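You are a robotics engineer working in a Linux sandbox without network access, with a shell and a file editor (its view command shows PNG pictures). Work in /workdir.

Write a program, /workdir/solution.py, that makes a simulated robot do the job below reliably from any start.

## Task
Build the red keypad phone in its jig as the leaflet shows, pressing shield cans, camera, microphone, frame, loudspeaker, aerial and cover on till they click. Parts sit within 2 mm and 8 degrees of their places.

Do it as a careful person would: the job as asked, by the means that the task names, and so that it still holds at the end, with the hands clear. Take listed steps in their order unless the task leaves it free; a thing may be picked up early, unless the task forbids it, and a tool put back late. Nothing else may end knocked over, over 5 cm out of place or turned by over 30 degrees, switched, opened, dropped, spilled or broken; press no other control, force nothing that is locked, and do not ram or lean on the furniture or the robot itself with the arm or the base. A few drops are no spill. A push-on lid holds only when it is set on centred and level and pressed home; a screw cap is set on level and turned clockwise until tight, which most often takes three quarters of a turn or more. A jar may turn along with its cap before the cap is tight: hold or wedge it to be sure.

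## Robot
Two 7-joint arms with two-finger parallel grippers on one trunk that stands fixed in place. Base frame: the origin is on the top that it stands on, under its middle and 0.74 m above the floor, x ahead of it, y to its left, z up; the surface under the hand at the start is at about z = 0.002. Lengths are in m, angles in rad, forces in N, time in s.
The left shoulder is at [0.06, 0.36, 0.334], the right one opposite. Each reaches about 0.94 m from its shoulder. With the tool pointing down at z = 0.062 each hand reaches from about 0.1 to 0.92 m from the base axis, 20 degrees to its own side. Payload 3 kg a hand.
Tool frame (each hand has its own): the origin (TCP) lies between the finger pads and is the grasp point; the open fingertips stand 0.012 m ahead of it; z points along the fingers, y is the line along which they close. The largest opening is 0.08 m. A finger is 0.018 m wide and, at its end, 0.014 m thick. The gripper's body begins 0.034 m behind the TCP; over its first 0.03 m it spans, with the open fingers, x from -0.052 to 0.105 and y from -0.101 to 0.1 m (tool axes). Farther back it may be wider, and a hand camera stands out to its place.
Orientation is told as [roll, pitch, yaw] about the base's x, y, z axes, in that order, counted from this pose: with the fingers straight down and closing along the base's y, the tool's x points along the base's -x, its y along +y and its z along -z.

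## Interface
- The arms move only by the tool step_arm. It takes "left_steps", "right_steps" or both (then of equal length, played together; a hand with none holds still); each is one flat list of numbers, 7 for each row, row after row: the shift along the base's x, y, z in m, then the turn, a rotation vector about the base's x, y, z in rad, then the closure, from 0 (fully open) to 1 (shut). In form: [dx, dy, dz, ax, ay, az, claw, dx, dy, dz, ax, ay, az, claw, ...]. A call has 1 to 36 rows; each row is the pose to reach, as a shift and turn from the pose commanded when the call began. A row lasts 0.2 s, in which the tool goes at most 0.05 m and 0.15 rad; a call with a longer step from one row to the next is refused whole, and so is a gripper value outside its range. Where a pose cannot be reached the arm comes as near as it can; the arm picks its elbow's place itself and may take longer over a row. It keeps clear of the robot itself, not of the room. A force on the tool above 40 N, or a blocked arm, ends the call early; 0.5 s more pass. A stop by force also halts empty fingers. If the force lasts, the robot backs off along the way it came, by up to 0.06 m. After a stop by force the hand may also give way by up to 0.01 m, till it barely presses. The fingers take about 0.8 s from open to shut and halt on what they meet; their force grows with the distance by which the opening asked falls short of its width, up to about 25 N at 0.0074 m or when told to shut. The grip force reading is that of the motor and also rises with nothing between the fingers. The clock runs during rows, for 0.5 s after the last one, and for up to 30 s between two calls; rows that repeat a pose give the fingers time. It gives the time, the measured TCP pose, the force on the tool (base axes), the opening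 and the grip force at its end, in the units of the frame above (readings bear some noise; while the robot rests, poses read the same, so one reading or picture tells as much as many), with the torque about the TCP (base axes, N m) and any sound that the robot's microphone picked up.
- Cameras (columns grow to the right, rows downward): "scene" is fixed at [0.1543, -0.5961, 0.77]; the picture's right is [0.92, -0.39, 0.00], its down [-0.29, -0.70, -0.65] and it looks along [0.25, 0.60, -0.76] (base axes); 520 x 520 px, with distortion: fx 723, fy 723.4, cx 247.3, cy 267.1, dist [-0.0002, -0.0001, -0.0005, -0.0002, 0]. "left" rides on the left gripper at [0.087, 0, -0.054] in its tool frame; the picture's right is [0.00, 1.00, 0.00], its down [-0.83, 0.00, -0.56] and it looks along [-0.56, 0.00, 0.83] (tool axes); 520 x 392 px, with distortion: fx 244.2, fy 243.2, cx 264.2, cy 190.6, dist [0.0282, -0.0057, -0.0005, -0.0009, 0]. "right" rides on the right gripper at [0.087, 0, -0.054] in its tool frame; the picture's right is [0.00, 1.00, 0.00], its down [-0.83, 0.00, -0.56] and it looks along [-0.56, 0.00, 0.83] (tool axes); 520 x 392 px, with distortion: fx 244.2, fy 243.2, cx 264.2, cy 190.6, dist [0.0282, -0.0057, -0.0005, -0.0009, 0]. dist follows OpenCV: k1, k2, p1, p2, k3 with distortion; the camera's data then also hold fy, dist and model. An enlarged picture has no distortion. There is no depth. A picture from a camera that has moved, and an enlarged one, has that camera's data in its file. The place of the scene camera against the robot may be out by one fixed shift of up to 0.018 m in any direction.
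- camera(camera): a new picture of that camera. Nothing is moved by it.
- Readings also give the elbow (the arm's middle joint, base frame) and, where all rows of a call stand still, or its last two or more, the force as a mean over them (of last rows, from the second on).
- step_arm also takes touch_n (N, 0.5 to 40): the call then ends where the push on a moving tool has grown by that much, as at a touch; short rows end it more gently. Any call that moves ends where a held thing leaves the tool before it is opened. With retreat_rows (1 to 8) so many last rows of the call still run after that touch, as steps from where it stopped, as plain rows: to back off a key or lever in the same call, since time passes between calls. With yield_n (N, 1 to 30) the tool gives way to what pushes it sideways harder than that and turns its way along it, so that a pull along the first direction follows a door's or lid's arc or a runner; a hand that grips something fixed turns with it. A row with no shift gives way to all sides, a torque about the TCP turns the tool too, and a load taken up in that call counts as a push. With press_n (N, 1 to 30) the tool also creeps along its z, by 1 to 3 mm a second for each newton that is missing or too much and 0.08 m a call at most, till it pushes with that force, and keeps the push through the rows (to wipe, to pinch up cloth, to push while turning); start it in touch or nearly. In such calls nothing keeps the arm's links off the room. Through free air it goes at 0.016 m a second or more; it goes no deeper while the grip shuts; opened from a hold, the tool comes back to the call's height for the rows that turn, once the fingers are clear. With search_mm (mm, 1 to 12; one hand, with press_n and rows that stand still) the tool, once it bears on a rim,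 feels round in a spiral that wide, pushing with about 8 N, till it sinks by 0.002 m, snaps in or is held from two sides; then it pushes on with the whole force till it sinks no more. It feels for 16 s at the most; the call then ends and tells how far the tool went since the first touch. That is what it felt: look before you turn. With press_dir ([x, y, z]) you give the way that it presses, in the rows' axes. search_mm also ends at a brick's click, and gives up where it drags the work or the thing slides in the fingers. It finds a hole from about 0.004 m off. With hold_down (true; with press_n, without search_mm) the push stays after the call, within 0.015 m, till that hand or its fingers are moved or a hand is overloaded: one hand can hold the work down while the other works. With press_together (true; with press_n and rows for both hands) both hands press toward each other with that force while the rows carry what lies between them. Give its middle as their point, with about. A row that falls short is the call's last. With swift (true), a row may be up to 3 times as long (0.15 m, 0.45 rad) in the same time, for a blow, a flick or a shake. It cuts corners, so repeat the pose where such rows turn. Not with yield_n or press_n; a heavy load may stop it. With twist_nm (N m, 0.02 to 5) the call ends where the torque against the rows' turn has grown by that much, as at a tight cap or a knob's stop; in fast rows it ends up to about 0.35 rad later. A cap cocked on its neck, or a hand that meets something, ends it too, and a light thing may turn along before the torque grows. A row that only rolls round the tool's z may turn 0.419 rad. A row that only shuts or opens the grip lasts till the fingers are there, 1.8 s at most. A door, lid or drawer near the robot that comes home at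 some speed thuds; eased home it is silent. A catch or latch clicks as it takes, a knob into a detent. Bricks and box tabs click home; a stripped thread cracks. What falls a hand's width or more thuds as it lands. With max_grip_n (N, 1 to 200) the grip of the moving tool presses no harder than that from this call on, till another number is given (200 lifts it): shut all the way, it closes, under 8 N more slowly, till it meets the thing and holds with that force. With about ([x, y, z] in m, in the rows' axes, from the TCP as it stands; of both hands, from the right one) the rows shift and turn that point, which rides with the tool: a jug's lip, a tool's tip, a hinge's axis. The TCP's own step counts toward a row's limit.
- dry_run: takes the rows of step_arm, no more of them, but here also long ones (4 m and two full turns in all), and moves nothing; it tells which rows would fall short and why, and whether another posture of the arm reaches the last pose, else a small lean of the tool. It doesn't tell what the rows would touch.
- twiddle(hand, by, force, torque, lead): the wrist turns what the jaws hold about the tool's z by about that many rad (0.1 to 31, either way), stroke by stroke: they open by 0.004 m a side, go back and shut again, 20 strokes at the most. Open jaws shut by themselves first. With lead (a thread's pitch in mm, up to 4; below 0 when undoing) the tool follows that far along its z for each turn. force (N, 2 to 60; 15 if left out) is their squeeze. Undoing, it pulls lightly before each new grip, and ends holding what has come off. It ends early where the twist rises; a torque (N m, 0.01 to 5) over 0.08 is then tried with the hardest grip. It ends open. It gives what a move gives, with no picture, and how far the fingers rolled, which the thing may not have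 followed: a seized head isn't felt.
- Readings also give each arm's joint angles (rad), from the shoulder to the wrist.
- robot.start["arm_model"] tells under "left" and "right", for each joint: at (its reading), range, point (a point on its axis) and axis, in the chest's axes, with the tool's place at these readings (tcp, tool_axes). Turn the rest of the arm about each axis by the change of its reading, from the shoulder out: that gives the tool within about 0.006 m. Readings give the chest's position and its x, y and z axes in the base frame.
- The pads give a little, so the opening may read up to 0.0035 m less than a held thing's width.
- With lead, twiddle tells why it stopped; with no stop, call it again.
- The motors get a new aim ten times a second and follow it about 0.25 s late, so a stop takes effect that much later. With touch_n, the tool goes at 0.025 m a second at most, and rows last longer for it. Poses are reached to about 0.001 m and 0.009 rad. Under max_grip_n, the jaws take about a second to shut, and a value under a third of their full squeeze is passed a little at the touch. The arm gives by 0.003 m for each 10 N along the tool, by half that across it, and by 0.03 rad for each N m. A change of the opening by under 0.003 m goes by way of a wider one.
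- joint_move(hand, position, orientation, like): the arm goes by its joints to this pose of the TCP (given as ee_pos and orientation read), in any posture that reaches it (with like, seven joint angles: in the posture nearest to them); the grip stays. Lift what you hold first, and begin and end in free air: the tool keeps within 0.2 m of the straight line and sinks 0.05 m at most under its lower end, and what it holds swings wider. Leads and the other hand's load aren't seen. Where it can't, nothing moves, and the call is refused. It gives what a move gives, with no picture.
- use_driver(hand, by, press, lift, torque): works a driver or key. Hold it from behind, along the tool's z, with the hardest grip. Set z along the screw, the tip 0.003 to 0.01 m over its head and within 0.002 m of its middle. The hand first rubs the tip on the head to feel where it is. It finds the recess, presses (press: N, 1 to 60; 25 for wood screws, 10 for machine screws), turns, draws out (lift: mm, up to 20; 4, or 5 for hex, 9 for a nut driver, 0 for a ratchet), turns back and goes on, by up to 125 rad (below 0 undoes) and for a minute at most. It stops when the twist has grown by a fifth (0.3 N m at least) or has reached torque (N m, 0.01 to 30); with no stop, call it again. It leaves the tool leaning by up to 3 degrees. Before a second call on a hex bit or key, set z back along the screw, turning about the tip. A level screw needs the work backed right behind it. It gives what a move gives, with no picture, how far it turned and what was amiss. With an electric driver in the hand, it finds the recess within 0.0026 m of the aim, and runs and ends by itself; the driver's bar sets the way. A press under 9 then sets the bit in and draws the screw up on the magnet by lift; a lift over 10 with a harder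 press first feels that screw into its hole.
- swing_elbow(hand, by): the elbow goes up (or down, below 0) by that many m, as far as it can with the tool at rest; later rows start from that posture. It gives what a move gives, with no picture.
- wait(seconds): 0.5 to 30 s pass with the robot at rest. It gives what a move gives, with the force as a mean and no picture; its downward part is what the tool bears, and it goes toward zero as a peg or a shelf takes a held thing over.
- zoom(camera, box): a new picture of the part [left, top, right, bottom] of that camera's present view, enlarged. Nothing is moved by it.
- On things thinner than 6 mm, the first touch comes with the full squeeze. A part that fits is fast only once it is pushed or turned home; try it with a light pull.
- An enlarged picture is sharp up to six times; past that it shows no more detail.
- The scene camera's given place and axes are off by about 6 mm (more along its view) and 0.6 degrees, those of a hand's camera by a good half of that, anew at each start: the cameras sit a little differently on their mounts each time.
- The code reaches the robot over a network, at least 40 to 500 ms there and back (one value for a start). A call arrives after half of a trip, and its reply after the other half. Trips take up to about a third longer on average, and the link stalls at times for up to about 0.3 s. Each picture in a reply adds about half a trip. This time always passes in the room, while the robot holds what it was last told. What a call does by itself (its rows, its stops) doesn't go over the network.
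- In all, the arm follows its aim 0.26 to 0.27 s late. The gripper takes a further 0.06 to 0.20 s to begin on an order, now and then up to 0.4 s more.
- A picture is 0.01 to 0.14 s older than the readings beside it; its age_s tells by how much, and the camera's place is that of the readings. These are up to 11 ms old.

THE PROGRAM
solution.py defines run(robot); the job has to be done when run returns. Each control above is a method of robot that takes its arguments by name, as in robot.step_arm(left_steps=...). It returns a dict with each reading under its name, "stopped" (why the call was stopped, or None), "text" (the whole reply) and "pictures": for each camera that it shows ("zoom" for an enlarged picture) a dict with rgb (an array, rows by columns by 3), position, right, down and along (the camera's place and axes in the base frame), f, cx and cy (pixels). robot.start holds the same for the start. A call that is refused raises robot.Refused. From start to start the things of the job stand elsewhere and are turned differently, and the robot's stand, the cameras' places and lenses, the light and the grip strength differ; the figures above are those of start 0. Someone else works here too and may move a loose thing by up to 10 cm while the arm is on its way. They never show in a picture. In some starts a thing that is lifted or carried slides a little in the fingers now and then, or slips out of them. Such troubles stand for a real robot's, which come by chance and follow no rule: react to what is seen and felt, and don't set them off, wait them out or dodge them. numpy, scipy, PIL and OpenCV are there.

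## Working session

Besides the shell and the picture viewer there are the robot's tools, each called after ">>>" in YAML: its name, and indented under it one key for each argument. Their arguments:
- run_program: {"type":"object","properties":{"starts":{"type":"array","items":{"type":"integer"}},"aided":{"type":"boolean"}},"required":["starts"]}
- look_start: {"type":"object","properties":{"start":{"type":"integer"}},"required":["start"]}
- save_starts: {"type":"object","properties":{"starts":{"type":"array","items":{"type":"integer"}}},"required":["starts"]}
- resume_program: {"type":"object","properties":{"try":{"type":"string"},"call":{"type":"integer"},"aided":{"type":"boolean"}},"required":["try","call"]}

Start 0 reads:
clock: 0.0
left_ee_pos: [0.5237, 0.3333, 0.269]
left_orientation: [0.0, 0.0, 0.0]
left_contact_force: [-0.8, -0.7, 0.5]
left_torque: [-0.01, 0.0, 0.0]
left_width: 0.0802
left_grasp_force: 0.1
left_joint angles: [-0.012, -0.166, 0.07, 2.435, 0.016, 0.874, 0.047]
left_elbow: [0.0857, 0.3547, 0.6605]
right_ee_pos: [0.546, -0.1425, 0.2639]
right_orientation: [0.0, 0.0, 0.0]
right_contact_force: [-0.6, 0.9, 0.6]
right_torque: [0.03, 0.03, 0.03]
right_width: 0.0798
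right_grasp_force: 0.1
right_joint angles: [0.34, 0.035, 0.08, 2.213, -0.003, 0.895, 0.422]
right_elbow: [0.1459, -0.3226, 0.6459]
chest position: [0.0001, 0.0, 0.3342]
chest axes: [[1.0, 0.0, 0.0], [0.0, 1.0, 0.0], [0.0, 0.0, 1.0]]
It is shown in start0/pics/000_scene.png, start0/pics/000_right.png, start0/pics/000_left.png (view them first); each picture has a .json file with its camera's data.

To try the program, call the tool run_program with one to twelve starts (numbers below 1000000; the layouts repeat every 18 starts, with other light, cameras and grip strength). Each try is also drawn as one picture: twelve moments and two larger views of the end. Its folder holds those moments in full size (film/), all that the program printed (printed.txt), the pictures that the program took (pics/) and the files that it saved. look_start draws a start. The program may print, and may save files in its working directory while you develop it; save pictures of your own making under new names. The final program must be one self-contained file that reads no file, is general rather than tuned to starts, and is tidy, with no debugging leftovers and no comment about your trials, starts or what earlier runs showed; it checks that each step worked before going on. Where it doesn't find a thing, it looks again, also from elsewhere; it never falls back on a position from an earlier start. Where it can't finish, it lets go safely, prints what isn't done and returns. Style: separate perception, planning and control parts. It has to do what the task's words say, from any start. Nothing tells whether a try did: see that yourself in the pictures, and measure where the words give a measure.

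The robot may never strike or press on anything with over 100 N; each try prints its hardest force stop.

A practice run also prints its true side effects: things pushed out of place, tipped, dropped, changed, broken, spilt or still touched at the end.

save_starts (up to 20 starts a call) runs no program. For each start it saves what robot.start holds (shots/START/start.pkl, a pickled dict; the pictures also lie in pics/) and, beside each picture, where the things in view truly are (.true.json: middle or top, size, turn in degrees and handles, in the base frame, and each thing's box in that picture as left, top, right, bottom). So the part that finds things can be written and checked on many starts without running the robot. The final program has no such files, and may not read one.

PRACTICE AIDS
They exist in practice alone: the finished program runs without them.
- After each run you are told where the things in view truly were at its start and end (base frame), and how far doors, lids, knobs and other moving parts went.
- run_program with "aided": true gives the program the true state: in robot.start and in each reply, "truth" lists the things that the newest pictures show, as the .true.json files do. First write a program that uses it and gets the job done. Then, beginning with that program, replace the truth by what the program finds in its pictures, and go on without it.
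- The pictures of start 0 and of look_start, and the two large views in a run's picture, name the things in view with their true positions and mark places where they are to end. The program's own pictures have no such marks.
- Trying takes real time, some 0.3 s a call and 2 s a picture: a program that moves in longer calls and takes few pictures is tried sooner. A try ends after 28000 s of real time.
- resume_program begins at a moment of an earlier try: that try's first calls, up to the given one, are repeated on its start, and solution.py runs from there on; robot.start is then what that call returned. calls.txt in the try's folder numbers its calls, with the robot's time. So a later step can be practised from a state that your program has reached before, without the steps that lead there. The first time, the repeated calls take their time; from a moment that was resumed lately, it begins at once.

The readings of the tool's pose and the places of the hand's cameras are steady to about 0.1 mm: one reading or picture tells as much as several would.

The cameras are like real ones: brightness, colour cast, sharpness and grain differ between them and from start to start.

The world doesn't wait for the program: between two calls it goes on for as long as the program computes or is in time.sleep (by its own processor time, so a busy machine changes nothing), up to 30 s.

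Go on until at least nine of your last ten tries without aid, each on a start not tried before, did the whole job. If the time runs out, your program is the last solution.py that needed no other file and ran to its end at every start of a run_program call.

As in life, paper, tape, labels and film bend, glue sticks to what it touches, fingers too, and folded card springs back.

```bash
cd /workdir; ls -laR . | head -50; cat start0/pics/*.json; nproc; free -g; python3 -c "import sys, numpy, scipy, cv2, PIL; print(sys.version, numpy.__version__, scipy.__version__, cv2.__version__, PIL.__version__)"
```

```text
.:
total 16
drwxr-xr-x  4 agent agent 4096 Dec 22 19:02 .
drwxr-xr-x 22 root  root  4096 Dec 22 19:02 ..
drwxr-xr-x  2 agent agent 4096 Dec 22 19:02 pics
drwxr-xr-x  3 agent agent 4096 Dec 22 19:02 start0

./pics:
total 8
drwxr-xr-x 2 agent agent 4096 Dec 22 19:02 .
drwxr-xr-x 4 agent agent 4096 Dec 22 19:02 ..

./start0:
total 12
drwxr-xr-x 3 agent agent 4096 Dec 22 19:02 .
drwxr-xr-x 4 agent agent 4096 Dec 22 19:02 ..
drwxr-xr-x 2 agent agent 4096 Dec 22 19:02 pics

./start0/pics:
total 892
drwxr-xr-x 2 agent agent   4096 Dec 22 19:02 .
drwxr-xr-x 3 agent agent   4096 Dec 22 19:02 ..
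-rw-r--r-- 1 agent agent    275 Jan  1  1970 000_left.json
-rw-r--r-- 1 agent agent 235437 Jan  1  1970 000_left.png
-rw-r--r-- 1 agent agent    275 Jan  1  1970 000_right.json
-rw-r--r-- 1 agent agent 242539 Jan  1  1970 000_right.png
-rw-r--r-- 1 agent agent    278 Jan  1  1970 000_scene.json
-rw-r--r-- 1 agent agent 406184 Jan  1  1970 000_scene.png
{"position": [0.4363, 0.3326, 0.3226], "right": [0.0002, 1.0, 0.0014], "down": [0.8273, -0.0009, 0.5617], "along": [0.5617, 0.0009, -0.8273], "f": 244.2, "cx": 264.2, "cy": 190.6, "fy": 243.2, "dist": [0.0282, -0.0057, -0.0005, -0.0009, 0], "model": "radial", "age_s": 0.044}{"position": [0.4604, -0.1425, 0.3181], "right": [0.0005, 1.0, 0.0014], "down": [0.8272, -0.0011, 0.5618], "along": [0.5618, 0.001, -0.8272], "f": 244.2, "cx": 264.2, "cy": 190.6, "fy": 243.2, "dist": [0.0282, -0.0057, -0.0005, -0.0009, 0], "model": "radial", "age_s": 0.032}{"position": [0.1543, -0.5961, 0.77], "right": [0.9227, -0.3855, 0.0], "down": [-0.2935, -0.7025, -0.6483], "along": [0.2499, 0.5982, -0.7614], "f": 723.0, "cx": 247.3, "cy": 267.1, "fy": 723.4, "dist": [-0.0002, -0.0001, -0.0005, -0.0002, 0], "model": "radial", "age_s": 0.023}2
               total        used        free      shared  buff/cache   available
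Mem:               3           0           3           0           0           3
Swap:              0           0           0
3.13.15 (main, Aug  5 2026, 12:25:43) [GCC 15.3.0] 2.3.5 1.16.1 4.12.0 12.3.0
```

View /workdir/start0/pics/000_scene.png

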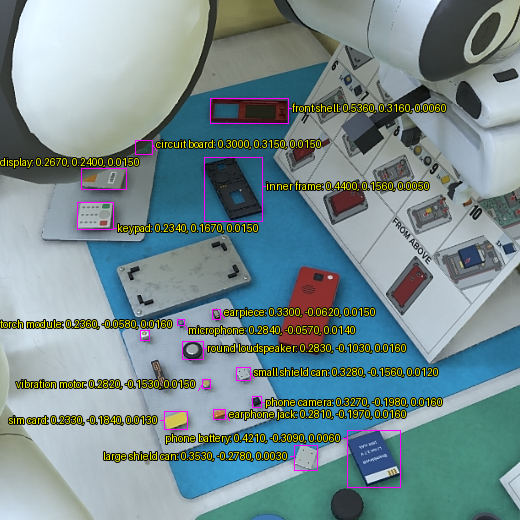

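View /workdir/start0/pics/000_right.png

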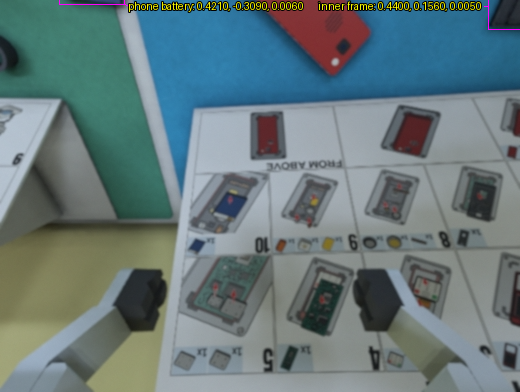

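View /workdir/start0/pics/000_left.png

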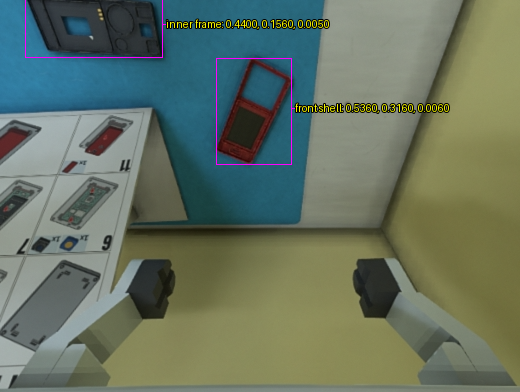

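>>> save_starts:
  starts: [0,1,2,3,4,5,6,7,8,9,10,11,12,13,14,15,16,17]

```text
shots/0: start.pkl, pics/000_scene.true.json, pics/000_right.true.json, pics/000_left.true.json
shots/1: start.pkl, pics/000_scene.true.json, pics/000_right.true.json, pics/000_left.true.json
shots/2: start.pkl, pics/000_scene.true.json, pics/000_right.true.json, pics/000_left.true.json
shots/3: start.pkl, pics/000_scene.true.json, pics/000_right.true.json, pics/000_left.true.json
shots/4: start.pkl, pics/000_scene.true.json, pics/000_right.true.json, pics/000_left.true.json
shots/5: start.pkl, pics/000_scene.true.json, pics/000_right.true.json, pics/000_left.true.json
shots/6: start.pkl, pics/000_scene.true.json, pics/000_right.true.json, pics/000_left.true.json
shots/7: start.pkl, pics/000_scene.true.json, pics/000_right.true.json, pics/000_left.true.json
shots/8: start.pkl, pics/000_scene.true.json, pics/000_right.true.json, pics/000_left.true.json
shots/9: start.pkl, pics/000_scene.true.json, pics/000_right.true.json, pics/000_left.true.json
shots/10: start.pkl, pics/000_scene.true.json, pics/000_right.true.json, pics/000_left.true.json
shots/11: start.pkl, pics/000_scene.true.json, pics/000_right.true.json, pics/000_left.true.json
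shots/12: start.pkl, pics/000_scene.true.json, pics/000_right.true.json, pics/000_left.true.json
shots/13: start.pkl, pics/000_scene.true.json, pics/000_right.true.json, pics/000_left.true.json
shots/14: start.pkl, pics/000_scene.true.json, pics/000_right.true.json, pics/000_left.true.json
shots/15: start.pkl, pics/000_scene.true.json, pics/000_right.true.json, pics/000_left.true.json
shots/16: start.pkl, pics/000_scene.true.json, pics/000_right.true.json, pics/000_left.true.json
shots/17: start.pkl, pics/000_scene.true.json, pics/000_right.true.json, pics/000_left.true.json
```

```bash
cd /workdir; ls -R shots/0; cat shots/0/pics/000_scene.true.json; echo; python3 -c "
import pickle
d=pickle.load(open('shots/0/start.pkl','rb'))
for k,v in d.items():
    if k=='pictures':
        for c,p in v.items(): print(c,{a:(b.shape if a=='rgb' else b) for a,b in p.items()})
    else: print(k,':',v)
"
```

```text
shots/0:
pics
start.pkl

shots/0/pics:
000_left.json
000_left.png
000_left.true.json
000_right.json
000_right.png
000_right.true.json
000_scene.json
000_scene.png
000_scene.true.json
{"time_s": 0.0, "things": [{"name": "front shell", "centre": [0.536, 0.316, 0.006], "size": [0.054, 0.128, 0.008], "yaw": -115.0, "tilt": 0, "foot_top_z": [0.002, 0.01], "box": [210, 98, 288, 123]}, {"name": "keypad", "centre": [0.234, 0.167, 0.015], "size": [0.05, 0.047, 0.005], "yaw": -111.0, "tilt": 0, "foot_top_z": [0.013, 0.018], "box": [77, 202, 113, 229]}, {"name": "display", "centre": [0.267, 0.24, 0.015], "size": [0.043, 0.059, 0.003], "yaw": -118.0, "tilt": 0, "foot_top_z": [0.013, 0.016], "box": [81, 168, 126, 189]}, {"name": "earpiece", "centre": [0.33, -0.062, 0.015], "size": [0.015, 0.007, 0.003], "yaw": -91.0, "tilt": 0, "foot_top_z": [0.013, 0.016], "box": [212, 309, 220, 319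]}, {"name": "circuit board", "centre": [0.3, 0.315, 0.015], "size": [0.05, 0.124, 0.004], "yaw": -112.0, "tilt": 0, "foot_top_z": [0.013, 0.017], "box": [135, 140, 152, 154]}, {"name": "vibration motor", "centre": [0.282, -0.153, 0.015], "size": [0.01, 0.01, 0.003], "yaw": -91.0, "tilt": 0, "foot_top_z": [0.013, 0.016], "box": [202, 379, 210, 388]}, {"name": "earphone jack", "centre": [0.281, -0.197, 0.016], "size": [0.007, 0.013, 0.005], "yaw": -91.0, "tilt": 0, "foot_top_z": [0.013, 0.018], "box": [213, 409, 225, 419]}, {"name": "torch module", "centre": [0.236, -0.058, 0.016], "size": [0.01, 0.009, 0.006], "yaw": -91.0, "tilt": 0, "foot_top_z": [0.013, 0.019], "box": [140, 330, 149, 340]}, {"name": "sim card", "centre": [0.233, -0.184, 0.013], "size": [0.015, 0.025, 0.001], "yaw": -91.0, "tilt": 0, "foot_top_z": [0.013, 0.014], "box": [164, 411, 187, 429]}, {"name": "phone battery", "centre": [0.421, -0.309, 0.006], "size": [0.04, 0.055, 0.007], "yaw": 176.0, "tilt": 0, "foot_top_z": [0.002, 0.009], "box": [347, 430, 400, 487]}, {"name": "large shield can", "centre": [0.353, -0.278, 0.003], "size": [0.024, 0.02, 0.003], "yaw": -134.0, "tilt": 6, "foot_top_z": [0.0, 0.006], "box": [294, 445, 317, 470]}, {"name": "small shield can", "centre": [0.328, -0.156, 0.012], "size": [0.015, 0.013, 0.003], "yaw": -91.0, "tilt": 0, "foot_top_z": [0.011, 0.014], "box": [236, 367, 250, 380]}, {"name": "phone camera", "centre": [0.327, -0.198, 0.016], "size": [0.008, 0.008, 0.006], "yaw": -91.0, "tilt": 0, "foot_top_z": [0.013, 0.019], "box": [252, 396, 261, 407]}, {"name": "microphone", "centre": [0.284, -0.057, 0.014], "size": [0.007, 0.007, 0.002], "yaw": -91.0, "tilt": 0, "foot_top_z": [0.013, 0.016], "box": [177, 319, 184, 325]}, {"name": "inner frame", "centre": [0.44, 0.156,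 0.005], "size": [0.05, 0.124, 0.007], "yaw": -2.0, "tilt": 0, "foot_top_z": [0.002, 0.009], "box": [204, 157, 262, 221]}, {"name": "round loudspeaker", "centre": [0.283, -0.103, 0.016], "size": [0.024, 0.024, 0.006], "yaw": -91.0, "tilt": 0, "foot_top_z": [0.013, 0.019], "box": [182, 341, 203, 359]}]}
stopped : None
text : clock: 0.0
left_ee_pos: [0.5237, 0.3333, 0.269]
left_orientation: [0.0, 0.0, 0.0]
left_contact_force: [-0.8, -0.7, 0.5]
left_torque: [-0.01, 0.0, 0.0]
left_width: 0.0802
left_grasp_force: 0.1
left_joint angles: [-0.012, -0.166, 0.07, 2.435, 0.016, 0.874, 0.047]
left_elbow: [0.0857, 0.3547, 0.6605]
right_ee_pos: [0.546, -0.1425, 0.2639]
right_orientation: [0.0, 0.0, 0.0]
right_contact_force: [-0.6, 0.9, 0.6]
right_torque: [0.03, 0.03, 0.03]
right_width: 0.0798
right_grasp_force: 0.1
right_joint angles: [0.34, 0.035, 0.08, 2.213, -0.003, 0.895, 0.422]
right_elbow: [0.1459, -0.3226, 0.6459]
chest position: [0.0001, 0.0, 0.3342]
chest axes: [[1.0, 0.0, 0.0], [0.0, 1.0, 0.0], [0.0, 0.0, 1.0]]
clock : 0.0
left_ee_pos : [0.5237, 0.3333, 0.269]
left_orientation : [0.0, 0.0, 0.0]
left_contact_force : [-0.8, -0.7, 0.5]
left_torque : [-0.01, 0.0, 0.0]
left_width : 0.0802
left_grasp_force : 0.1
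left_joint angles : [-0.012, -0.166, 0.07, 2.435, 0.016, 0.874, 0.047]
left_elbow : [0.0857, 0.3547, 0.6605]
right_ee_pos : [0.546, -0.1425, 0.2639]
right_orientation : [0.0, 0.0, 0.0]
right_contact_force : [-0.6, 0.9, 0.6]
right_torque : [0.03, 0.03, 0.03]
right_width : 0.0798
right_grasp_force : 0.1
right_joint angles : [0.34, 0.035, 0.08, 2.213, -0.003, 0.895, 0.422]
right_elbow : [0.1459, -0.3226, 0.6459]
chest position : [0.0001, 0.0, 0.3342]
chest axes : [[1.0, 0.0, 0.0], [0.0, 1.0, 0.0], [0.0, 0.0, 1.0]]
scene {'position': array([ 0.1543, -0.5961,  0.77  ]), 'right': array([ 0.9227, -0.3855,  0.    ]), 'down': array([-0.2935, -0.7025, -0.6483]), 'along': array([ 0.2499,  0.5982, -0.7614]), 'f': 723.0, 'cx': 247.3, 'cy': 267.1, 'fy': 723.4, 'dist': array([-0.0002, -0.0001, -0.0005, -0.0002,  0.    ]), 'model': 'radial', 'age_s': 0.023, 'rgb': (520, 520, 3)}
right {'position': array([ 0.4604, -0.1425,  0.3181]), 'right': array([5.0e-04, 1.0e+00, 1.4e-03]), 'down': array([ 0.8272, -0.0011,  0.5618]), 'along': array([ 0.5618,  0.001 , -0.8272]), 'f': 244.2, 'cx': 264.2, 'cy': 190.6, 'fy': 243.2, 'dist': array([ 0.0282, -0.0057, -0.0005, -0.0009,  0.    ]), 'model': 'radial', 'age_s': 0.032, 'rgb': (392, 520, 3)}
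left {'position': array([0.4363, 0.3326, 0.3226]), 'right': array([2.0e-04, 1.0e+00, 1.4e-03]), 'down': array([ 0.8273, -0.0009,  0.5617]), 'along': array([ 0.5617,  0.0009, -0.8273]), 'f': 244.2, 'cx': 264.2, 'cy': 190.6, 'fy': 243.2, 'dist': array([ 0.0282, -0.0057, -0.0005, -0.0009,  0.    ]), 'model': 'radial', 'age_s': 0.044, 'rgb': (392, 520, 3)}
arm_model : {'left': {'at': [-0.01222, -0.1665, 0.06894, 2.43421, 0.01501, 0.87371, 0.04643], 'range': [[-2.86234, 2.86234], [-1.72788, 1.72788], [-2.86234, 2.86234], [0.10472, 3.03687], [-2.86234, 2.86234], [-0.57596, 3.12414], [-3.64774, 2.07694]], 'point': [[0.06, 0.36, 0.0], [0.06, 0.36, 0.0], [0.0076, 0.3594, 0.3117], [0.0888, 0.3547, 0.3253], [0.4358, 0.3374, 0.142], [0.4358, 0.3374, 0.142], [0.5237, 0.3333, 0.035]], 'axis': [[0.0, 0.0, -1.0], [-0.0122, 0.9999, 0.0], [0.1658, 0.002, -0.9862], [0.0558, 0.9984, 0.0114], [-0.7659, 0.0355, 0.642], [0.0462, 0.9989, 0.0], [0.0, 0.0, 1.0]], 'slides': [False, False, False, False, False, False, False], 'tcp': [0.5237, 0.3333, -0.065], 'tool_axes': [[-1.0, -0.0001, 0.0], [-0.0001, 1.0, 0.0], [0.0, 0.0, -1.0]]}, 'right': {'at': [0.34016, 0.03473, 0.08081, 2.21238, -0.00367, 0.89466, 0.42307], 'range': [[-2.86234, 2.86234], [-1.72788, 1.72788], [-2.86234, 2.86234], [0.10472, 3.03687], [-2.86234, 2.86234], [-0.57596, 3.12414], [-3.64774, 2.07694]], 'point': [[0.06, -0.36, 0.0], [0.06, -0.36, 0.0], [0.0703, -0.3563, 0.3158], [0.1456, -0.3226, 0.313], [0.4659, -0.1787, 0.137], [0.4659, -0.1787, 0.137], [0.5461, -0.1426, 0.03]], 'axis': [[0.0, 0.0, 1.0], [-0.3336, 0.9427, 0.0], [0.0327, 0.0116, 0.9994], [-0.4086, 0.9127, 0.0028], [0.7112, 0.3203, -0.6258], [-0.4107, 0.9118, 0.0], [0.0, -0.0001, -1.0]], 'slides': [False, False, False, False, False, False, False], 'tcp': [0.5461, -0.1426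, -0.07], 'tool_axes': [[-1.0, 0.0, 0.0], [0.0, 1.0, -0.0001], [0.0, -0.0001, -1.0]]}}
```

```bash
cd /workdir; mkdir -p tmp; python3 -c "
from PIL import Image
import pickle, numpy as np
for g in range(3):
    im=Image.new('RGB',(520*3,520*2))
    for i in range(6):
        d=pickle.load(open(f'shots/{g*6+i}/start.pkl','rb'))
        im.paste(Image.fromarray(d['pictures']['scene']['rgb']),(520*(i%3),520*(i//3)))
    im.save(f'tmp/scenes{g}.png')
"
```

```text
(no output)
```

View /workdir/tmp/scenes0.png

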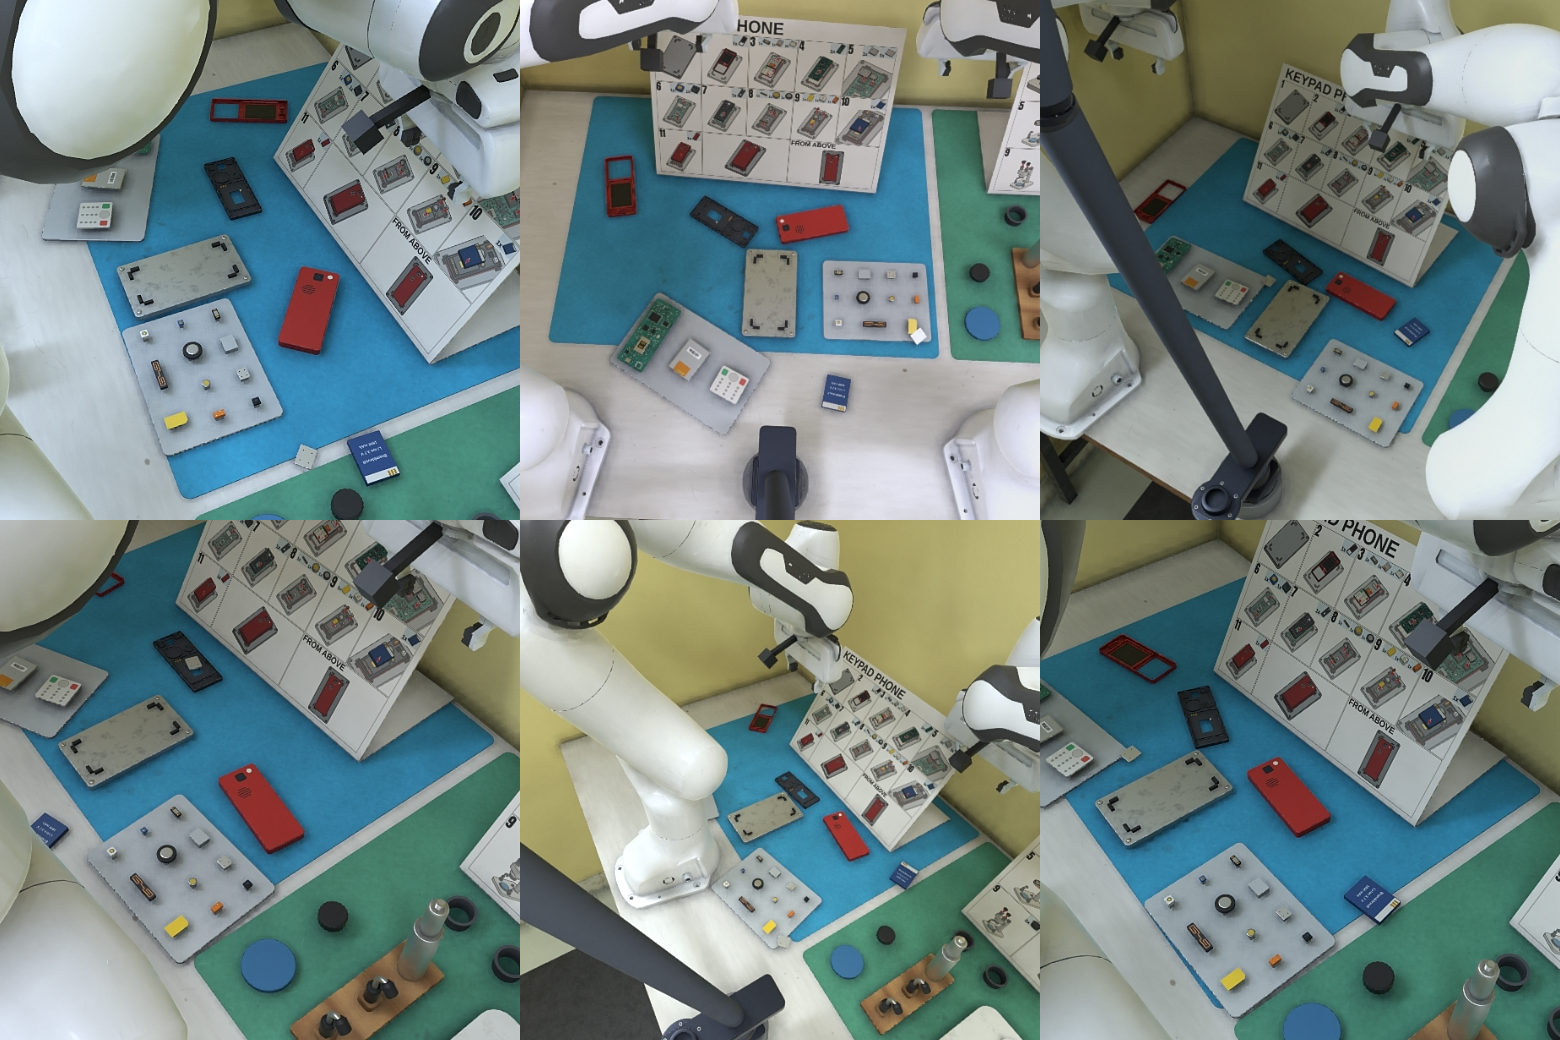

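View /workdir/tmp/scenes1.png

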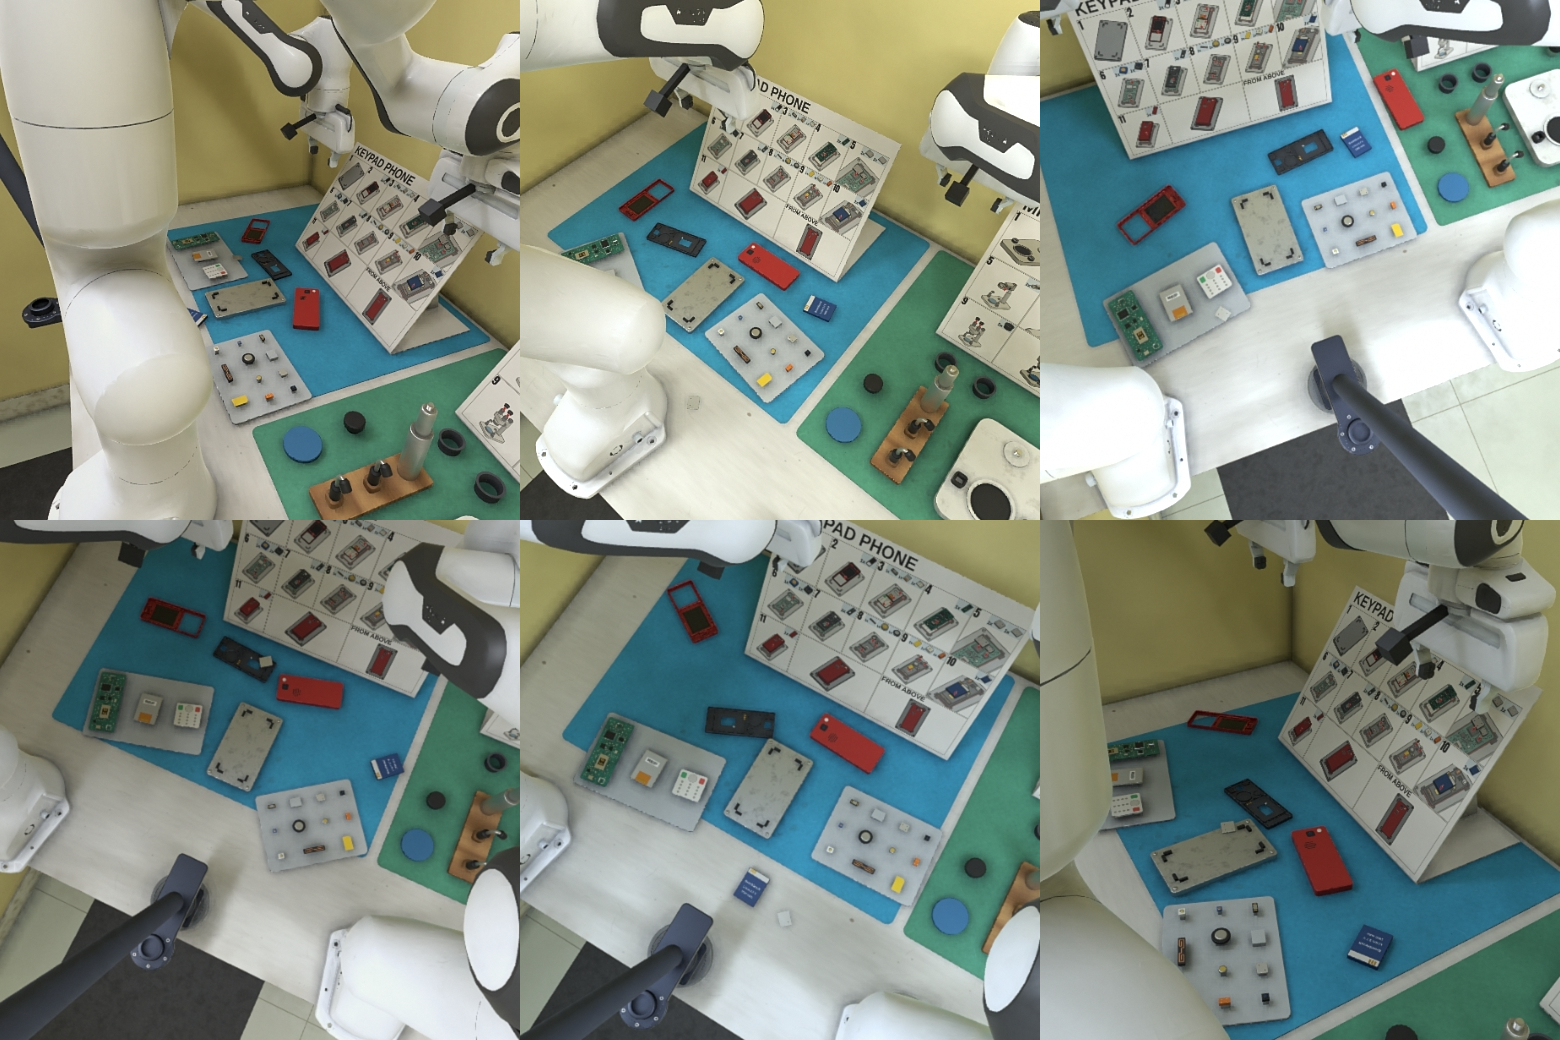

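View /workdir/tmp/scenes2.png

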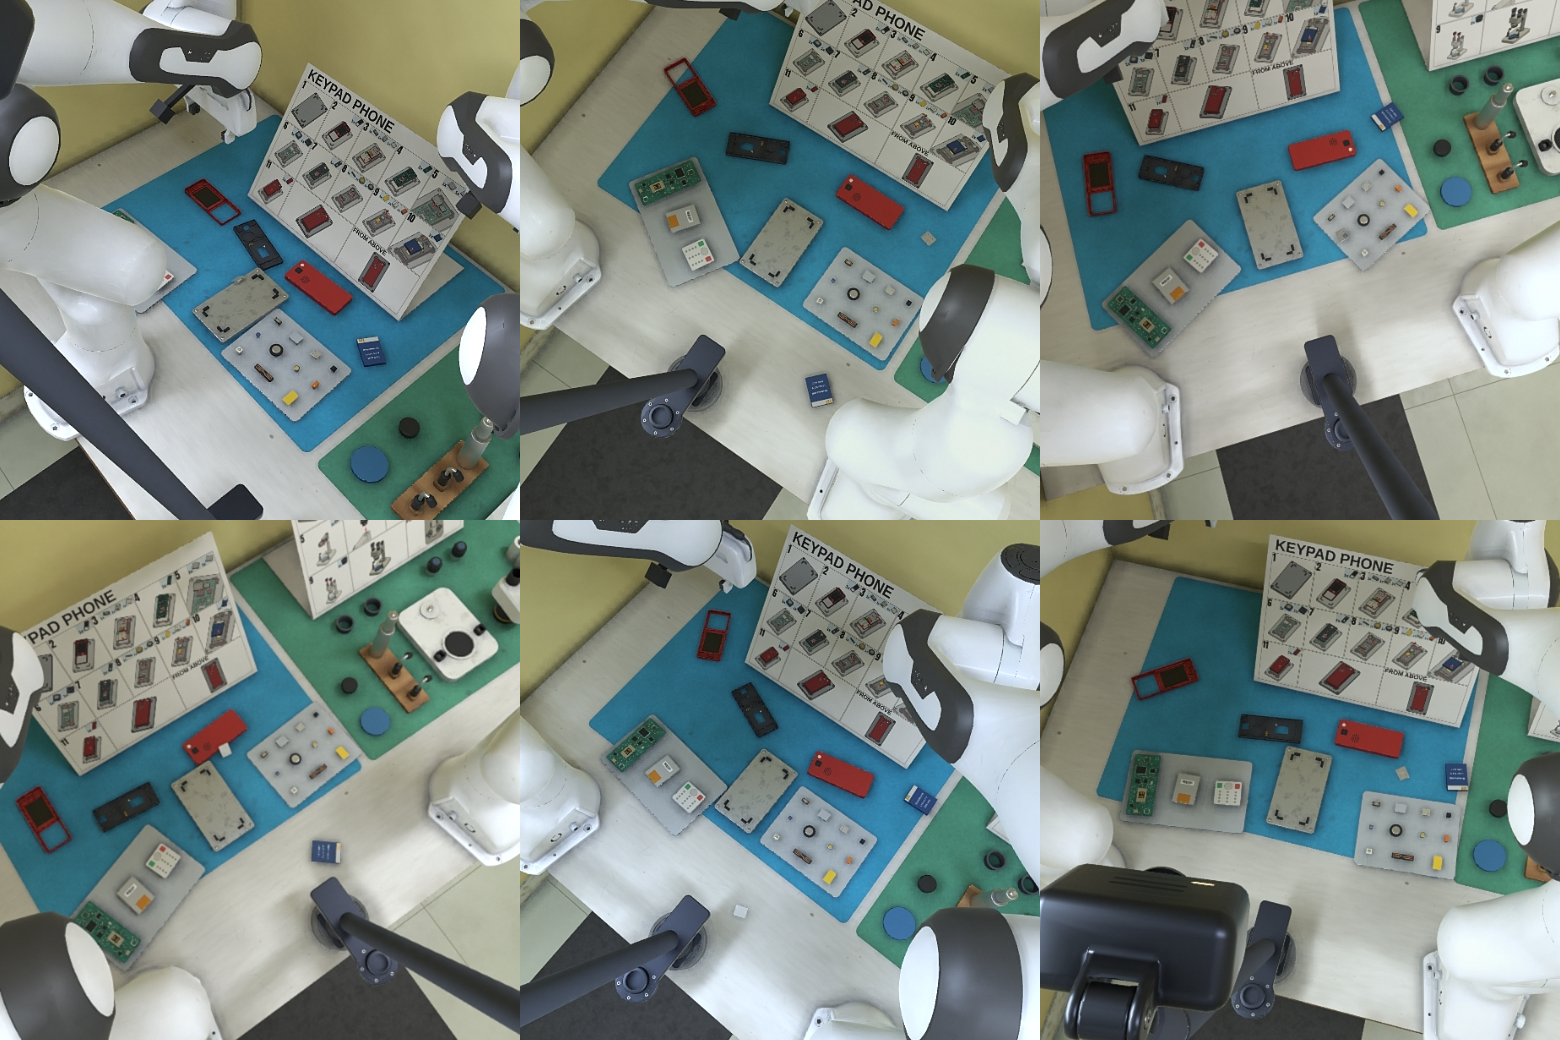

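```bash
cd /workdir; python3 -c "
import json,glob,pickle
from collections import defaultdict
T=defaultdict(dict)
for s in range(18):
    for f in glob.glob(f'shots/{s}/pics/*.true.json'):
        for t in json.load(open(f))['things']:
            T[t['name']][s]=t
for n in T:
    print(n, list(T[n].values())[0]['size'], set(k for t in T[n].values() for k in t)-{'name','centre','size','yaw','tilt','foot_top_z','box'})
    if n in ('front shell','large shield can','phone battery','inner frame','keypad','round loudspeaker') or len(T[n])<8 or 'cover' in n:
      for s,t in sorted(T[n].items()): print('   ',s,t['centre'],t['yaw'],t['tilt'],t['foot_top_z'])
for s in range(18):
    d=pickle.load(open(f'shots/{s}/start.pkl','rb'))
    print(s,d['left_ee_pos'],d['right_ee_pos'],d['left_orientation'],d['right_orientation'],d['pictures']['scene']['position'],d['pictures']['scene']['f'],d['pictures']['left']['f'],d['pictures']['right']['f'],d['chest position'])
"
```

```text
front shell [0.054, 0.128, 0.008] set()
    0 [0.536, 0.316, 0.006] -115.0 0 [0.002, 0.01]
    1 [0.519, 0.313, 0.006] 101.0 0 [0.002, 0.01]
    2 [0.45, 0.524, 0.004] 90.0 0 [0.0, 0.008]
    3 [0.453, 0.383, 0.006] 11.0 0 [0.002, 0.01]
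    4 [0.452, 0.708, 0.006] 133.0 0 [0.002, 0.01]
    5 [0.429, 0.303, 0.006] 15.0 0 [0.002, 0.01]
    6 [0.448, 0.298, 0.006] 145.0 0 [0.002, 0.01]
    7 [0.423, 0.701, 0.006] 90.0 0 [0.002, 0.01]
    8 [0.418, 0.218, 0.006] -159.0 0 [0.002, 0.01]
    9 [0.509, 0.274, 0.006] 5.0 0 [0.002, 0.01]
    10 [0.547, 0.325, 0.006] 146.0 0 [0.002, 0.01]
    11 [0.484, 0.356, 0.006] -133.0 0 [0.002, 0.01]
    12 [0.437, 0.563, 0.006] 0.0 0 [0.002, 0.01]
    13 [0.489, 0.365, 0.006] 156.0 0 [0.002, 0.01]
    14 [0.492, 0.319, 0.006] -97.0 0 [0.002, 0.01]
    15 [0.477, 0.355, 0.006] -90.0 0 [0.002, 0.01]
    16 [0.546, 0.376, 0.006] 118.0 0 [0.002, 0.01]
    17 [0.481, 0.342, 0.006] -144.0 0 [0.002, 0.01]
keypad [0.05, 0.047, 0.005] set()
    0 [0.234, 0.167, 0.015] -111.0 0 [0.013, 0.018]
    1 [0.148, 0.08, 0.015] -116.0 1 [0.012, 0.017]
    2 [0.308, 0.24, 0.015] -87.0 0 [0.013, 0.018]
    3 [0.282, 0.15, 0.015] -60.0 0 [0.013, 0.018]
    5 [0.242, 0.151, 0.015] -78.0 0 [0.013, 0.018]
    6 [0.279, 0.132, 0.015] -85.0 0 [0.013, 0.018]
    8 [0.249, 0.145, 0.015] -77.0 0 [0.013, 0.018]
    9 [0.323, 0.146, 0.015] -73.0 0 [0.013, 0.018]
    10 [0.247, 0.14, 0.015] -80.0 0 [0.013, 0.018]
    11 [0.239, 0.184, 0.015] -103.0 0 [0.013, 0.018]
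    12 [0.228, 0.466, 0.015] -81.0 0 [0.013, 0.018]
    13 [0.203, 0.137, 0.015] -120.0 0 [0.013, 0.018]
    14 [0.29, 0.162, 0.015] -58.0 0 [0.013, 0.018]
    15 [0.276, 0.206, 0.015] -69.0 0 [0.013, 0.018]
    16 [0.218, 0.165, 0.015] -94.0 0 [0.013, 0.018]
    17 [0.271, 0.149, 0.015] -79.0 0 [0.013, 0.018]
display [0.043, 0.059, 0.003] set()
earpiece [0.015, 0.007, 0.003] set()
circuit board [0.05, 0.124, 0.004] set()
vibration motor [0.01, 0.01, 0.003] set()
earphone jack [0.007, 0.013, 0.005] set()
torch module [0.01, 0.009, 0.006] set()
sim card [0.015, 0.025, 0.001] set()
phone battery [0.04, 0.055, 0.007] set()
    0 [0.421, -0.309, 0.006] 176.0 0 [0.002, 0.009]
    1 [0.144, -0.097, 0.004] 80.0 0 [0.0, 0.007]
    2 [0.405, -0.091, 0.006] 70.0 0 [0.002, 0.009]
    3 [0.152, -0.051, 0.004] 109.0 0 [0.0, 0.007]
    4 [0.443, 0.084, 0.006] -72.0 0 [0.002, 0.009]
    5 [0.43, -0.266, 0.006] -170.0 0 [0.002, 0.009]
    6 [0.188, 0.0, 0.005] -140.0 2 [0.0, 0.009]
    7 [0.438, 0.218, 0.006] 12.0 0 [0.002, 0.009]
    8 [0.429, -0.207, 0.006] -78.0 0 [0.002, 0.009]
    9 [0.394, -0.245, 0.006] 41.0 0 [0.002, 0.009]
    10 [0.151, -0.042, 0.004] -91.0 0 [0.0, 0.007]
    11 [0.416, -0.224, 0.006] 123.0 0 [0.002, 0.009]
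    12 [0.429, 0.096, 0.006] -30.0 0 [0.002, 0.009]
    13 [0.118, -0.194, 0.004] 137.0 0 [0.0, 0.007]
    14 [0.464, -0.271, 0.006] 19.0 0 [0.002, 0.009]
    15 [0.117, -0.06, 0.004] 140.0 0 [0.0, 0.007]
    16 [0.504, -0.202, 0.006] 2.0 0 [0.002, 0.009]
    17 [0.414, -0.266, 0.006] 103.0 0 [0.002, 0.009]
large shield can [0.024, 0.02, 0.003] set()
    0 [0.353, -0.278, 0.003] -134.0 6 [0.0, 0.006]
    1 [0.246, -0.237, 0.01] 130.0 15 [0.006, 0.014]
    2 [0.375, 0.2, 0.006] 179.0 11 [0.002, 0.01]
    3 [0.473, 0.095, 0.007] -105.0 0 [0.006, 0.008]
    4 [0.144, 0.09, 0.006] -41.0 19 [0.0, 0.013]
    5 [0.318, 0.12, 0.006] -166.0 11 [0.002, 0.009]
    6 [0.353, 0.184, 0.006] -15.0 13 [0.002, 0.011]
    7 [0.142, 0.276, 0.001] 36.0 0 [0.0, 0.003]
    8 [0.189, 0.149, 0.007] -142.0 0 [0.006, 0.009]
    9 [0.496, 0.057, 0.01] -57.0 7 [0.007, 0.012]
    10 [0.134, -0.115, 0.001] 41.0 0 [0.0, 0.003]
    11 [0.356, 0.06, 0.013] 72.0 0 [0.012, 0.015]
    12 [0.346, 0.367, 0.012] 102.0 42 [0.002, 0.022]
    13 [0.482, -0.211, 0.003] 73.0 0 [0.002, 0.005]
    14 [0.254, -0.11, 0.011] 7.0 16 [0.006, 0.016]
    15 [0.395, -0.013, 0.01] -9.0 32 [0.002, 0.018]
    16 [0.11, -0.054, 0.001] 110.0 0 [0.0, 0.003]
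    17 [0.397, -0.163, 0.003] 35.0 0 [0.002, 0.005]
small shield can [0.015, 0.013, 0.003] set()
phone camera [0.008, 0.008, 0.006] set()
microphone [0.007, 0.007, 0.002] set()
    0 [0.284, -0.057, 0.014] -91.0 0 [0.013, 0.016]
    3 [0.256, -0.124, 0.014] -85.0 0 [0.013, 0.016]
    5 [0.284, -0.126, 0.014] -88.0 0 [0.013, 0.016]
    7 [0.319, 0.322, 0.014] -100.0 0 [0.013, 0.016]
    11 [0.277, -0.084, 0.014] -112.0 0 [0.013, 0.016]
    12 [0.294, 0.246, 0.014] -86.0 0 [0.013, 0.016]
inner frame [0.05, 0.124, 0.007] set()
    0 [0.44, 0.156, 0.005] -2.0 0 [0.002, 0.009]
    1 [0.453, 0.111, 0.005] 149.0 0 [0.002, 0.009]
    2 [0.443, 0.187, 0.005] -15.0 0 [0.002, 0.009]
    3 [0.469, 0.106, 0.005] -3.0 0 [0.002, 0.009]
    4 [0.38, 0.409, 0.005] 7.0 0 [0.002, 0.009]
    5 [0.44, 0.125, 0.005] -19.0 0 [0.002, 0.009]
    6 [0.422, 0.127, 0.005] 7.0 0 [0.002, 0.009]
    7 [0.382, 0.562, 0.005] 15.0 0 [0.002, 0.009]
    8 [0.446, -0.096, 0.005] 7.0 0 [0.002, 0.009]
    9 [0.485, 0.099, 0.005] -5.0 0 [0.002, 0.009]
    10 [0.396, 0.127, 0.005] -156.0 0 [0.002, 0.009]
    11 [0.427, 0.101, 0.005] 8.0 0 [0.002, 0.009]
    12 [0.435, 0.413, 0.005] -13.0 0 [0.002, 0.009]
    13 [0.454, 0.171, 0.005] -156.0 0 [0.002, 0.009]
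    14 [0.473, 0.177, 0.005] 151.0 0 [0.002, 0.009]
    15 [0.408, 0.21, 0.005] -5.0 0 [0.002, 0.009]
    16 [0.456, 0.187, 0.005] -23.0 0 [0.002, 0.009]
    17 [0.426, 0.106, 0.005] 8.0 0 [0.002, 0.009]
round loudspeaker [0.024, 0.024, 0.006] set()
    0 [0.283, -0.103, 0.016] -91.0 0 [0.013, 0.019]
    1 [0.31, -0.143, 0.016] -89.0 0 [0.013, 0.019]
    2 [0.244, -0.039, 0.016] -91.0 0 [0.013, 0.019]
    3 [0.26, -0.17, 0.016] -85.0 0 [0.013, 0.019]
    4 [0.159, 0.217, 0.016] -75.0 0 [0.013, 0.019]
    5 [0.286, -0.172, 0.016] -88.0 0 [0.013, 0.019]
    6 [0.256, -0.161, 0.016] -88.0 0 [0.013, 0.019]
    7 [0.311, 0.276, 0.016] -100.0 0 [0.013, 0.019]
    8 [0.277, -0.129, 0.016] -89.0 0 [0.013, 0.019]
    9 [0.214, -0.137, 0.016] -54.0 0 [0.013, 0.019]
    10 [0.321, -0.167, 0.016] -87.0 0 [0.013, 0.019]
    11 [0.259, -0.126, 0.016] -112.0 0 [0.013, 0.019]
    12 [0.297, 0.2, 0.016] -86.0 0 [0.013, 0.019]
    13 [0.303, -0.15, 0.016] -91.0 0 [0.013, 0.019]
    14 [0.27, -0.156, 0.016] -64.0 0 [0.013, 0.019]
    15 [0.299, -0.117, 0.016] -85.0 0 [0.013, 0.019]
    16 [0.31, -0.065, 0.016] -89.0 0 [0.013, 0.019]
    17 [0.277, -0.173, 0.016] -85.0 0 [0.013, 0.019]
aerial [0.04, 0.009, 0.004] set()
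back cover [0.054, 0.128, 0.012] set()
    4 [0.398, 0.231, 0.008] -8.0 0 [0.002, 0.014]
    15 [0.43, -0.012, 0.008] 4.0 0 [0.002, 0.014]
leaflet [0.42, 0.193, 0.265] set()
    4 [0.552, 0.355, 0.135] -90.0 0 [0.002, 0.267]
    15 [0.604, 0.042, 0.135] -91.0 0 [0.002, 0.267]
eyecup [0.038, 0.036, 0.019] set()
    4 [0.435, -0.08, 0.012] -90.0 0 [0.002, 0.021]
pillar [0.03, 0.03, 0.148] set()
    4 [0.345, -0.095, 0.086] -90.0 0 [0.012, 0.16]
clamp knob [0.034, 0.034, 0.023] set()
    4 [0.315, 0.0, 0.014] -90.0 0 [0.002, 0.025]
0 [0.5237, 0.3333, 0.269] [0.546, -0.1425, 0.2639] [0.0, 0.0, 0.0] [0.0, 0.0, 0.0] [ 0.1543 -0.5961  0.77  ] 723.0 244.2 244.2 [0.0001, 0.0, 0.3342]
1 [0.5612, 0.1778, 0.3391] [0.5879, -0.2769, 0.2807] [0.0, 0.0, 0.0] [0.0, 0.0, 0.0] [-0.0485  0.0227  0.9906] 585.6 244.2 244.2 [-0.0002, -0.0001, 0.334]
2 [0.4553, 0.5217, 0.3493] [0.5412, 0.0339, 0.2982] [0.0, 0.0, 0.0] [0.0, 0.0, 0.0] [-0.3895 -0.3035  1.077 ] 723.0 244.2 244.2 [0.0, -0.0, 0.3338]
3 [0.5193, 0.2141, 0.291] [0.5324, -0.2604, 0.3115] [0.0, 0.0, 0.0] [0.0, 0.0, 0.0] [ 0.0683 -0.58    0.7494] 723.0 244.2 244.2 [-0.0, 0.0, 0.334]
4 [0.4176, 0.4687, 0.2913] [0.5687, 0.0982, 0.2477] [0.0, 0.0, 0.0] [0.0, 0.0, 0.0] [-0.0553 -0.1789  0.7936] 411.0 244.2 244.2 [0.0002, 0.0001, 0.334]
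5 [0.6079, 0.2387, 0.3457] [0.523, -0.2869, 0.3243] [0.0, 0.0, 0.0] [0.0, 0.0, 0.0] [ 0.0749 -0.5819  0.7487] 723.0 244.2 244.2 [-0.0, -0.0001, 0.3341]
6 [0.5763, 0.1884, 0.2446] [0.5878, -0.2687, 0.2581] [0.0, 0.0, 0.0] [0.0, 0.0, 0.0] [ 0.075  -0.6914  0.6128] 434.0 244.2 244.2 [-0.0001, -0.0001, 0.3339]
7 [0.4315, 0.4749, 0.3494] [0.6239, 0.0797, 0.2742] [0.0, 0.0, 0.0] [0.0, 0.0, 0.0] [-0.0364 -0.0332  0.8733] 508.3 244.2 244.2 [-0.0001, -0.0001, 0.3339]
8 [0.6361, 0.2871, 0.2882] [0.4768, -0.2334, 0.2794] [0.0, 0.0, 0.001] [0.0, 0.0, 0.0] [-0.0171  0.0988  1.0101] 547.1 244.2 244.2 [0.0001, -0.0001, 0.3342]
9 [0.4801, 0.2215, 0.2953] [0.5202, -0.2071, 0.2633] [0.0, 0.0, 0.0] [0.0, 0.0, 0.0] [ 0.0192 -0.1132  0.9747] 515.8 244.2 244.2 [-0.0001, -0.0, 0.3341]
10 [0.5315, 0.1752, 0.3064] [0.5937, -0.3101, 0.2917] [0.0, 0.0, 0.0] [0.0, 0.0, 0.0] [ 0.064  -0.1256  1.038 ] 603.6 244.2 244.2 [0.0001, -0.0, 0.3341]
11 [0.5546, 0.2762, 0.3095] [0.5662, -0.1362, 0.2894] [0.0, 0.0, 0.0] [0.0, 0.0, 0.0] [ 0.0806 -0.6205  0.6411] 628.9 244.2 244.2 [0.0002, 0.0001, 0.3338]
12 [0.3811, 0.4829, 0.3031] [0.6079, 0.0564, 0.2877] [0.0, 0.0, 0.0] [0.0, 0.0, 0.0] [-0.1931 -0.2854  1.116 ] 723.0 244.2 244.2 [0.0003, 0.0001, 0.3339]
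13 [0.5902, 0.2464, 0.281] [0.6189, -0.2918, 0.2487] [0.0, 0.0, 0.0] [0.0, 0.0, 0.0] [-0.0564 -0.2017  1.3521] 723.0 244.2 244.2 [0.0001, 0.0001, 0.3339]
14 [0.6056, 0.1896, 0.2447] [0.6225, -0.3027, 0.312] [0.0, 0.0, 0.002] [0.0, 0.0, 0.0] [0.029  0.0603 1.0542] 548.0 244.2 244.2 [-0.0001, 0.0, 0.3341]
15 [0.5683, 0.295, 0.273] [0.6192, -0.2266, 0.335] [0.0, 0.0, 0.0] [0.0, 0.0, 0.0] [0.0782 0.1444 1.0551] 540.5 244.2 244.2 [-0.0001, -0.0002, 0.3341]
16 [0.4875, 0.3142, 0.3005] [0.5576, -0.12, 0.2651] [0.0, 0.0, 0.0] [0.0, 0.0, 0.0] [ 0.0725 -0.143   0.9724] 503.3 244.2 244.2 [0.0001, 0.0001, 0.334]
17 [0.6132, 0.295, 0.3459] [0.5623, -0.2019, 0.2739] [0.0, 0.0, 0.0] [0.0, 0.0, 0.0] [-0.1621 -0.0839  1.3103] 723.0 244.2 244.2 [-0.0001, 0.0001, 0.334]
```

>>> look_start:
  start: 1

```text
clock: 0.0
left_ee_pos: [0.5612, 0.1778, 0.3391]
left_orientation: [0.0, 0.0, 0.0]
left_contact_force: [-0.8, -1.0, -0.3]
left_torque: [0.01, -0.02, 0.0]
left_width: 0.0798
left_grasp_force: 0.0
left_joint angles: [0.271, -0.047, 0.077, 2.107, 0.003, 1.082, 0.346]
left_elbow: [0.1226, 0.337, 0.6547]
right_ee_pos: [0.5879, -0.2769, 0.2807]
right_orientation: [0.0, 0.0, 0.0]
right_contact_force: [0.3, 0.4, 0.4]
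right_torque: [0.01, 0.0, -0.01]
right_width: 0.08
right_grasp_force: 0.1
right_joint angles: [0.086, 0.017, 0.072, 2.187, -0.002, 0.937, 0.157]
right_elbow: [0.1481, -0.3475, 0.6499]
chest position: [-0.0002, -0.0001, 0.334]
chest axes: [[1.0, 0.0, 0.0], [0.0, 1.0, 0.0], [0.0, 0.0, 1.0]]
pictures: runs/002_start1/pics/000_scene.png, runs/002_start1/pics/000_right.png, runs/002_start1/pics/000_left.png
```

View /workdir/runs/002_start1/pics/000_scene.png

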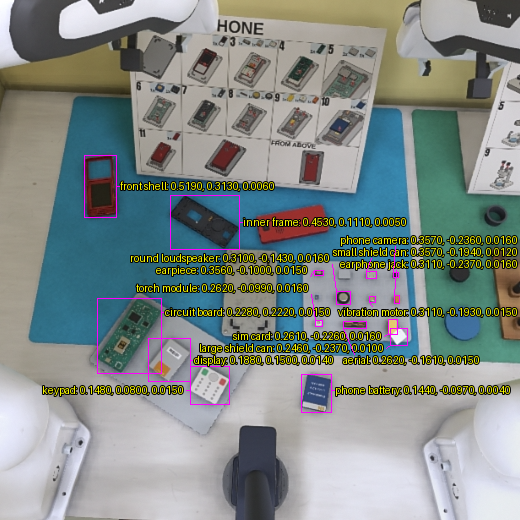

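```bash
cd /workdir; cat > solution.py <<'EOF'
import numpy as np, pickle
from PIL import Image
def run(robot):
    s=robot.start
    print([t['name'] for t in s.get('truth',[])] if isinstance(s.get('truth'),list) else s.get('truth'))
    # move arms aside
    rows=[]
    for i in range(1,7): rows+= [0,0.04*i,0.015*i,0,0,0,0]
    rr=[]
    for i in range(1,7): rr+= [0,-0.02*i,0.015*i,0,0,0,0]
    r=robot.step_arm(left_steps=rows,right_steps=rr)
    print(r['text']); print(r.keys(), r['pictures'].keys())
    r=robot.camera(camera='scene')
    print(r['text']); print(r.keys())
    for j,(y0) in enumerate([20,70,115]):
        for i in range(4):
            x0=128+i*62
            r=robot.zoom(camera='scene',box=[x0,y0,x0+80,y0+80])
            p=r['pictures']['zoom']
            Image.fromarray(p['rgb']).save(f'z_{j}_{i}.png')
    print(r['text']); print({k:(v.shape if k=='rgb' else v) for k,v in p.items()})
    print(r.get('truth'))
EOF
```

```text
(no output)
```

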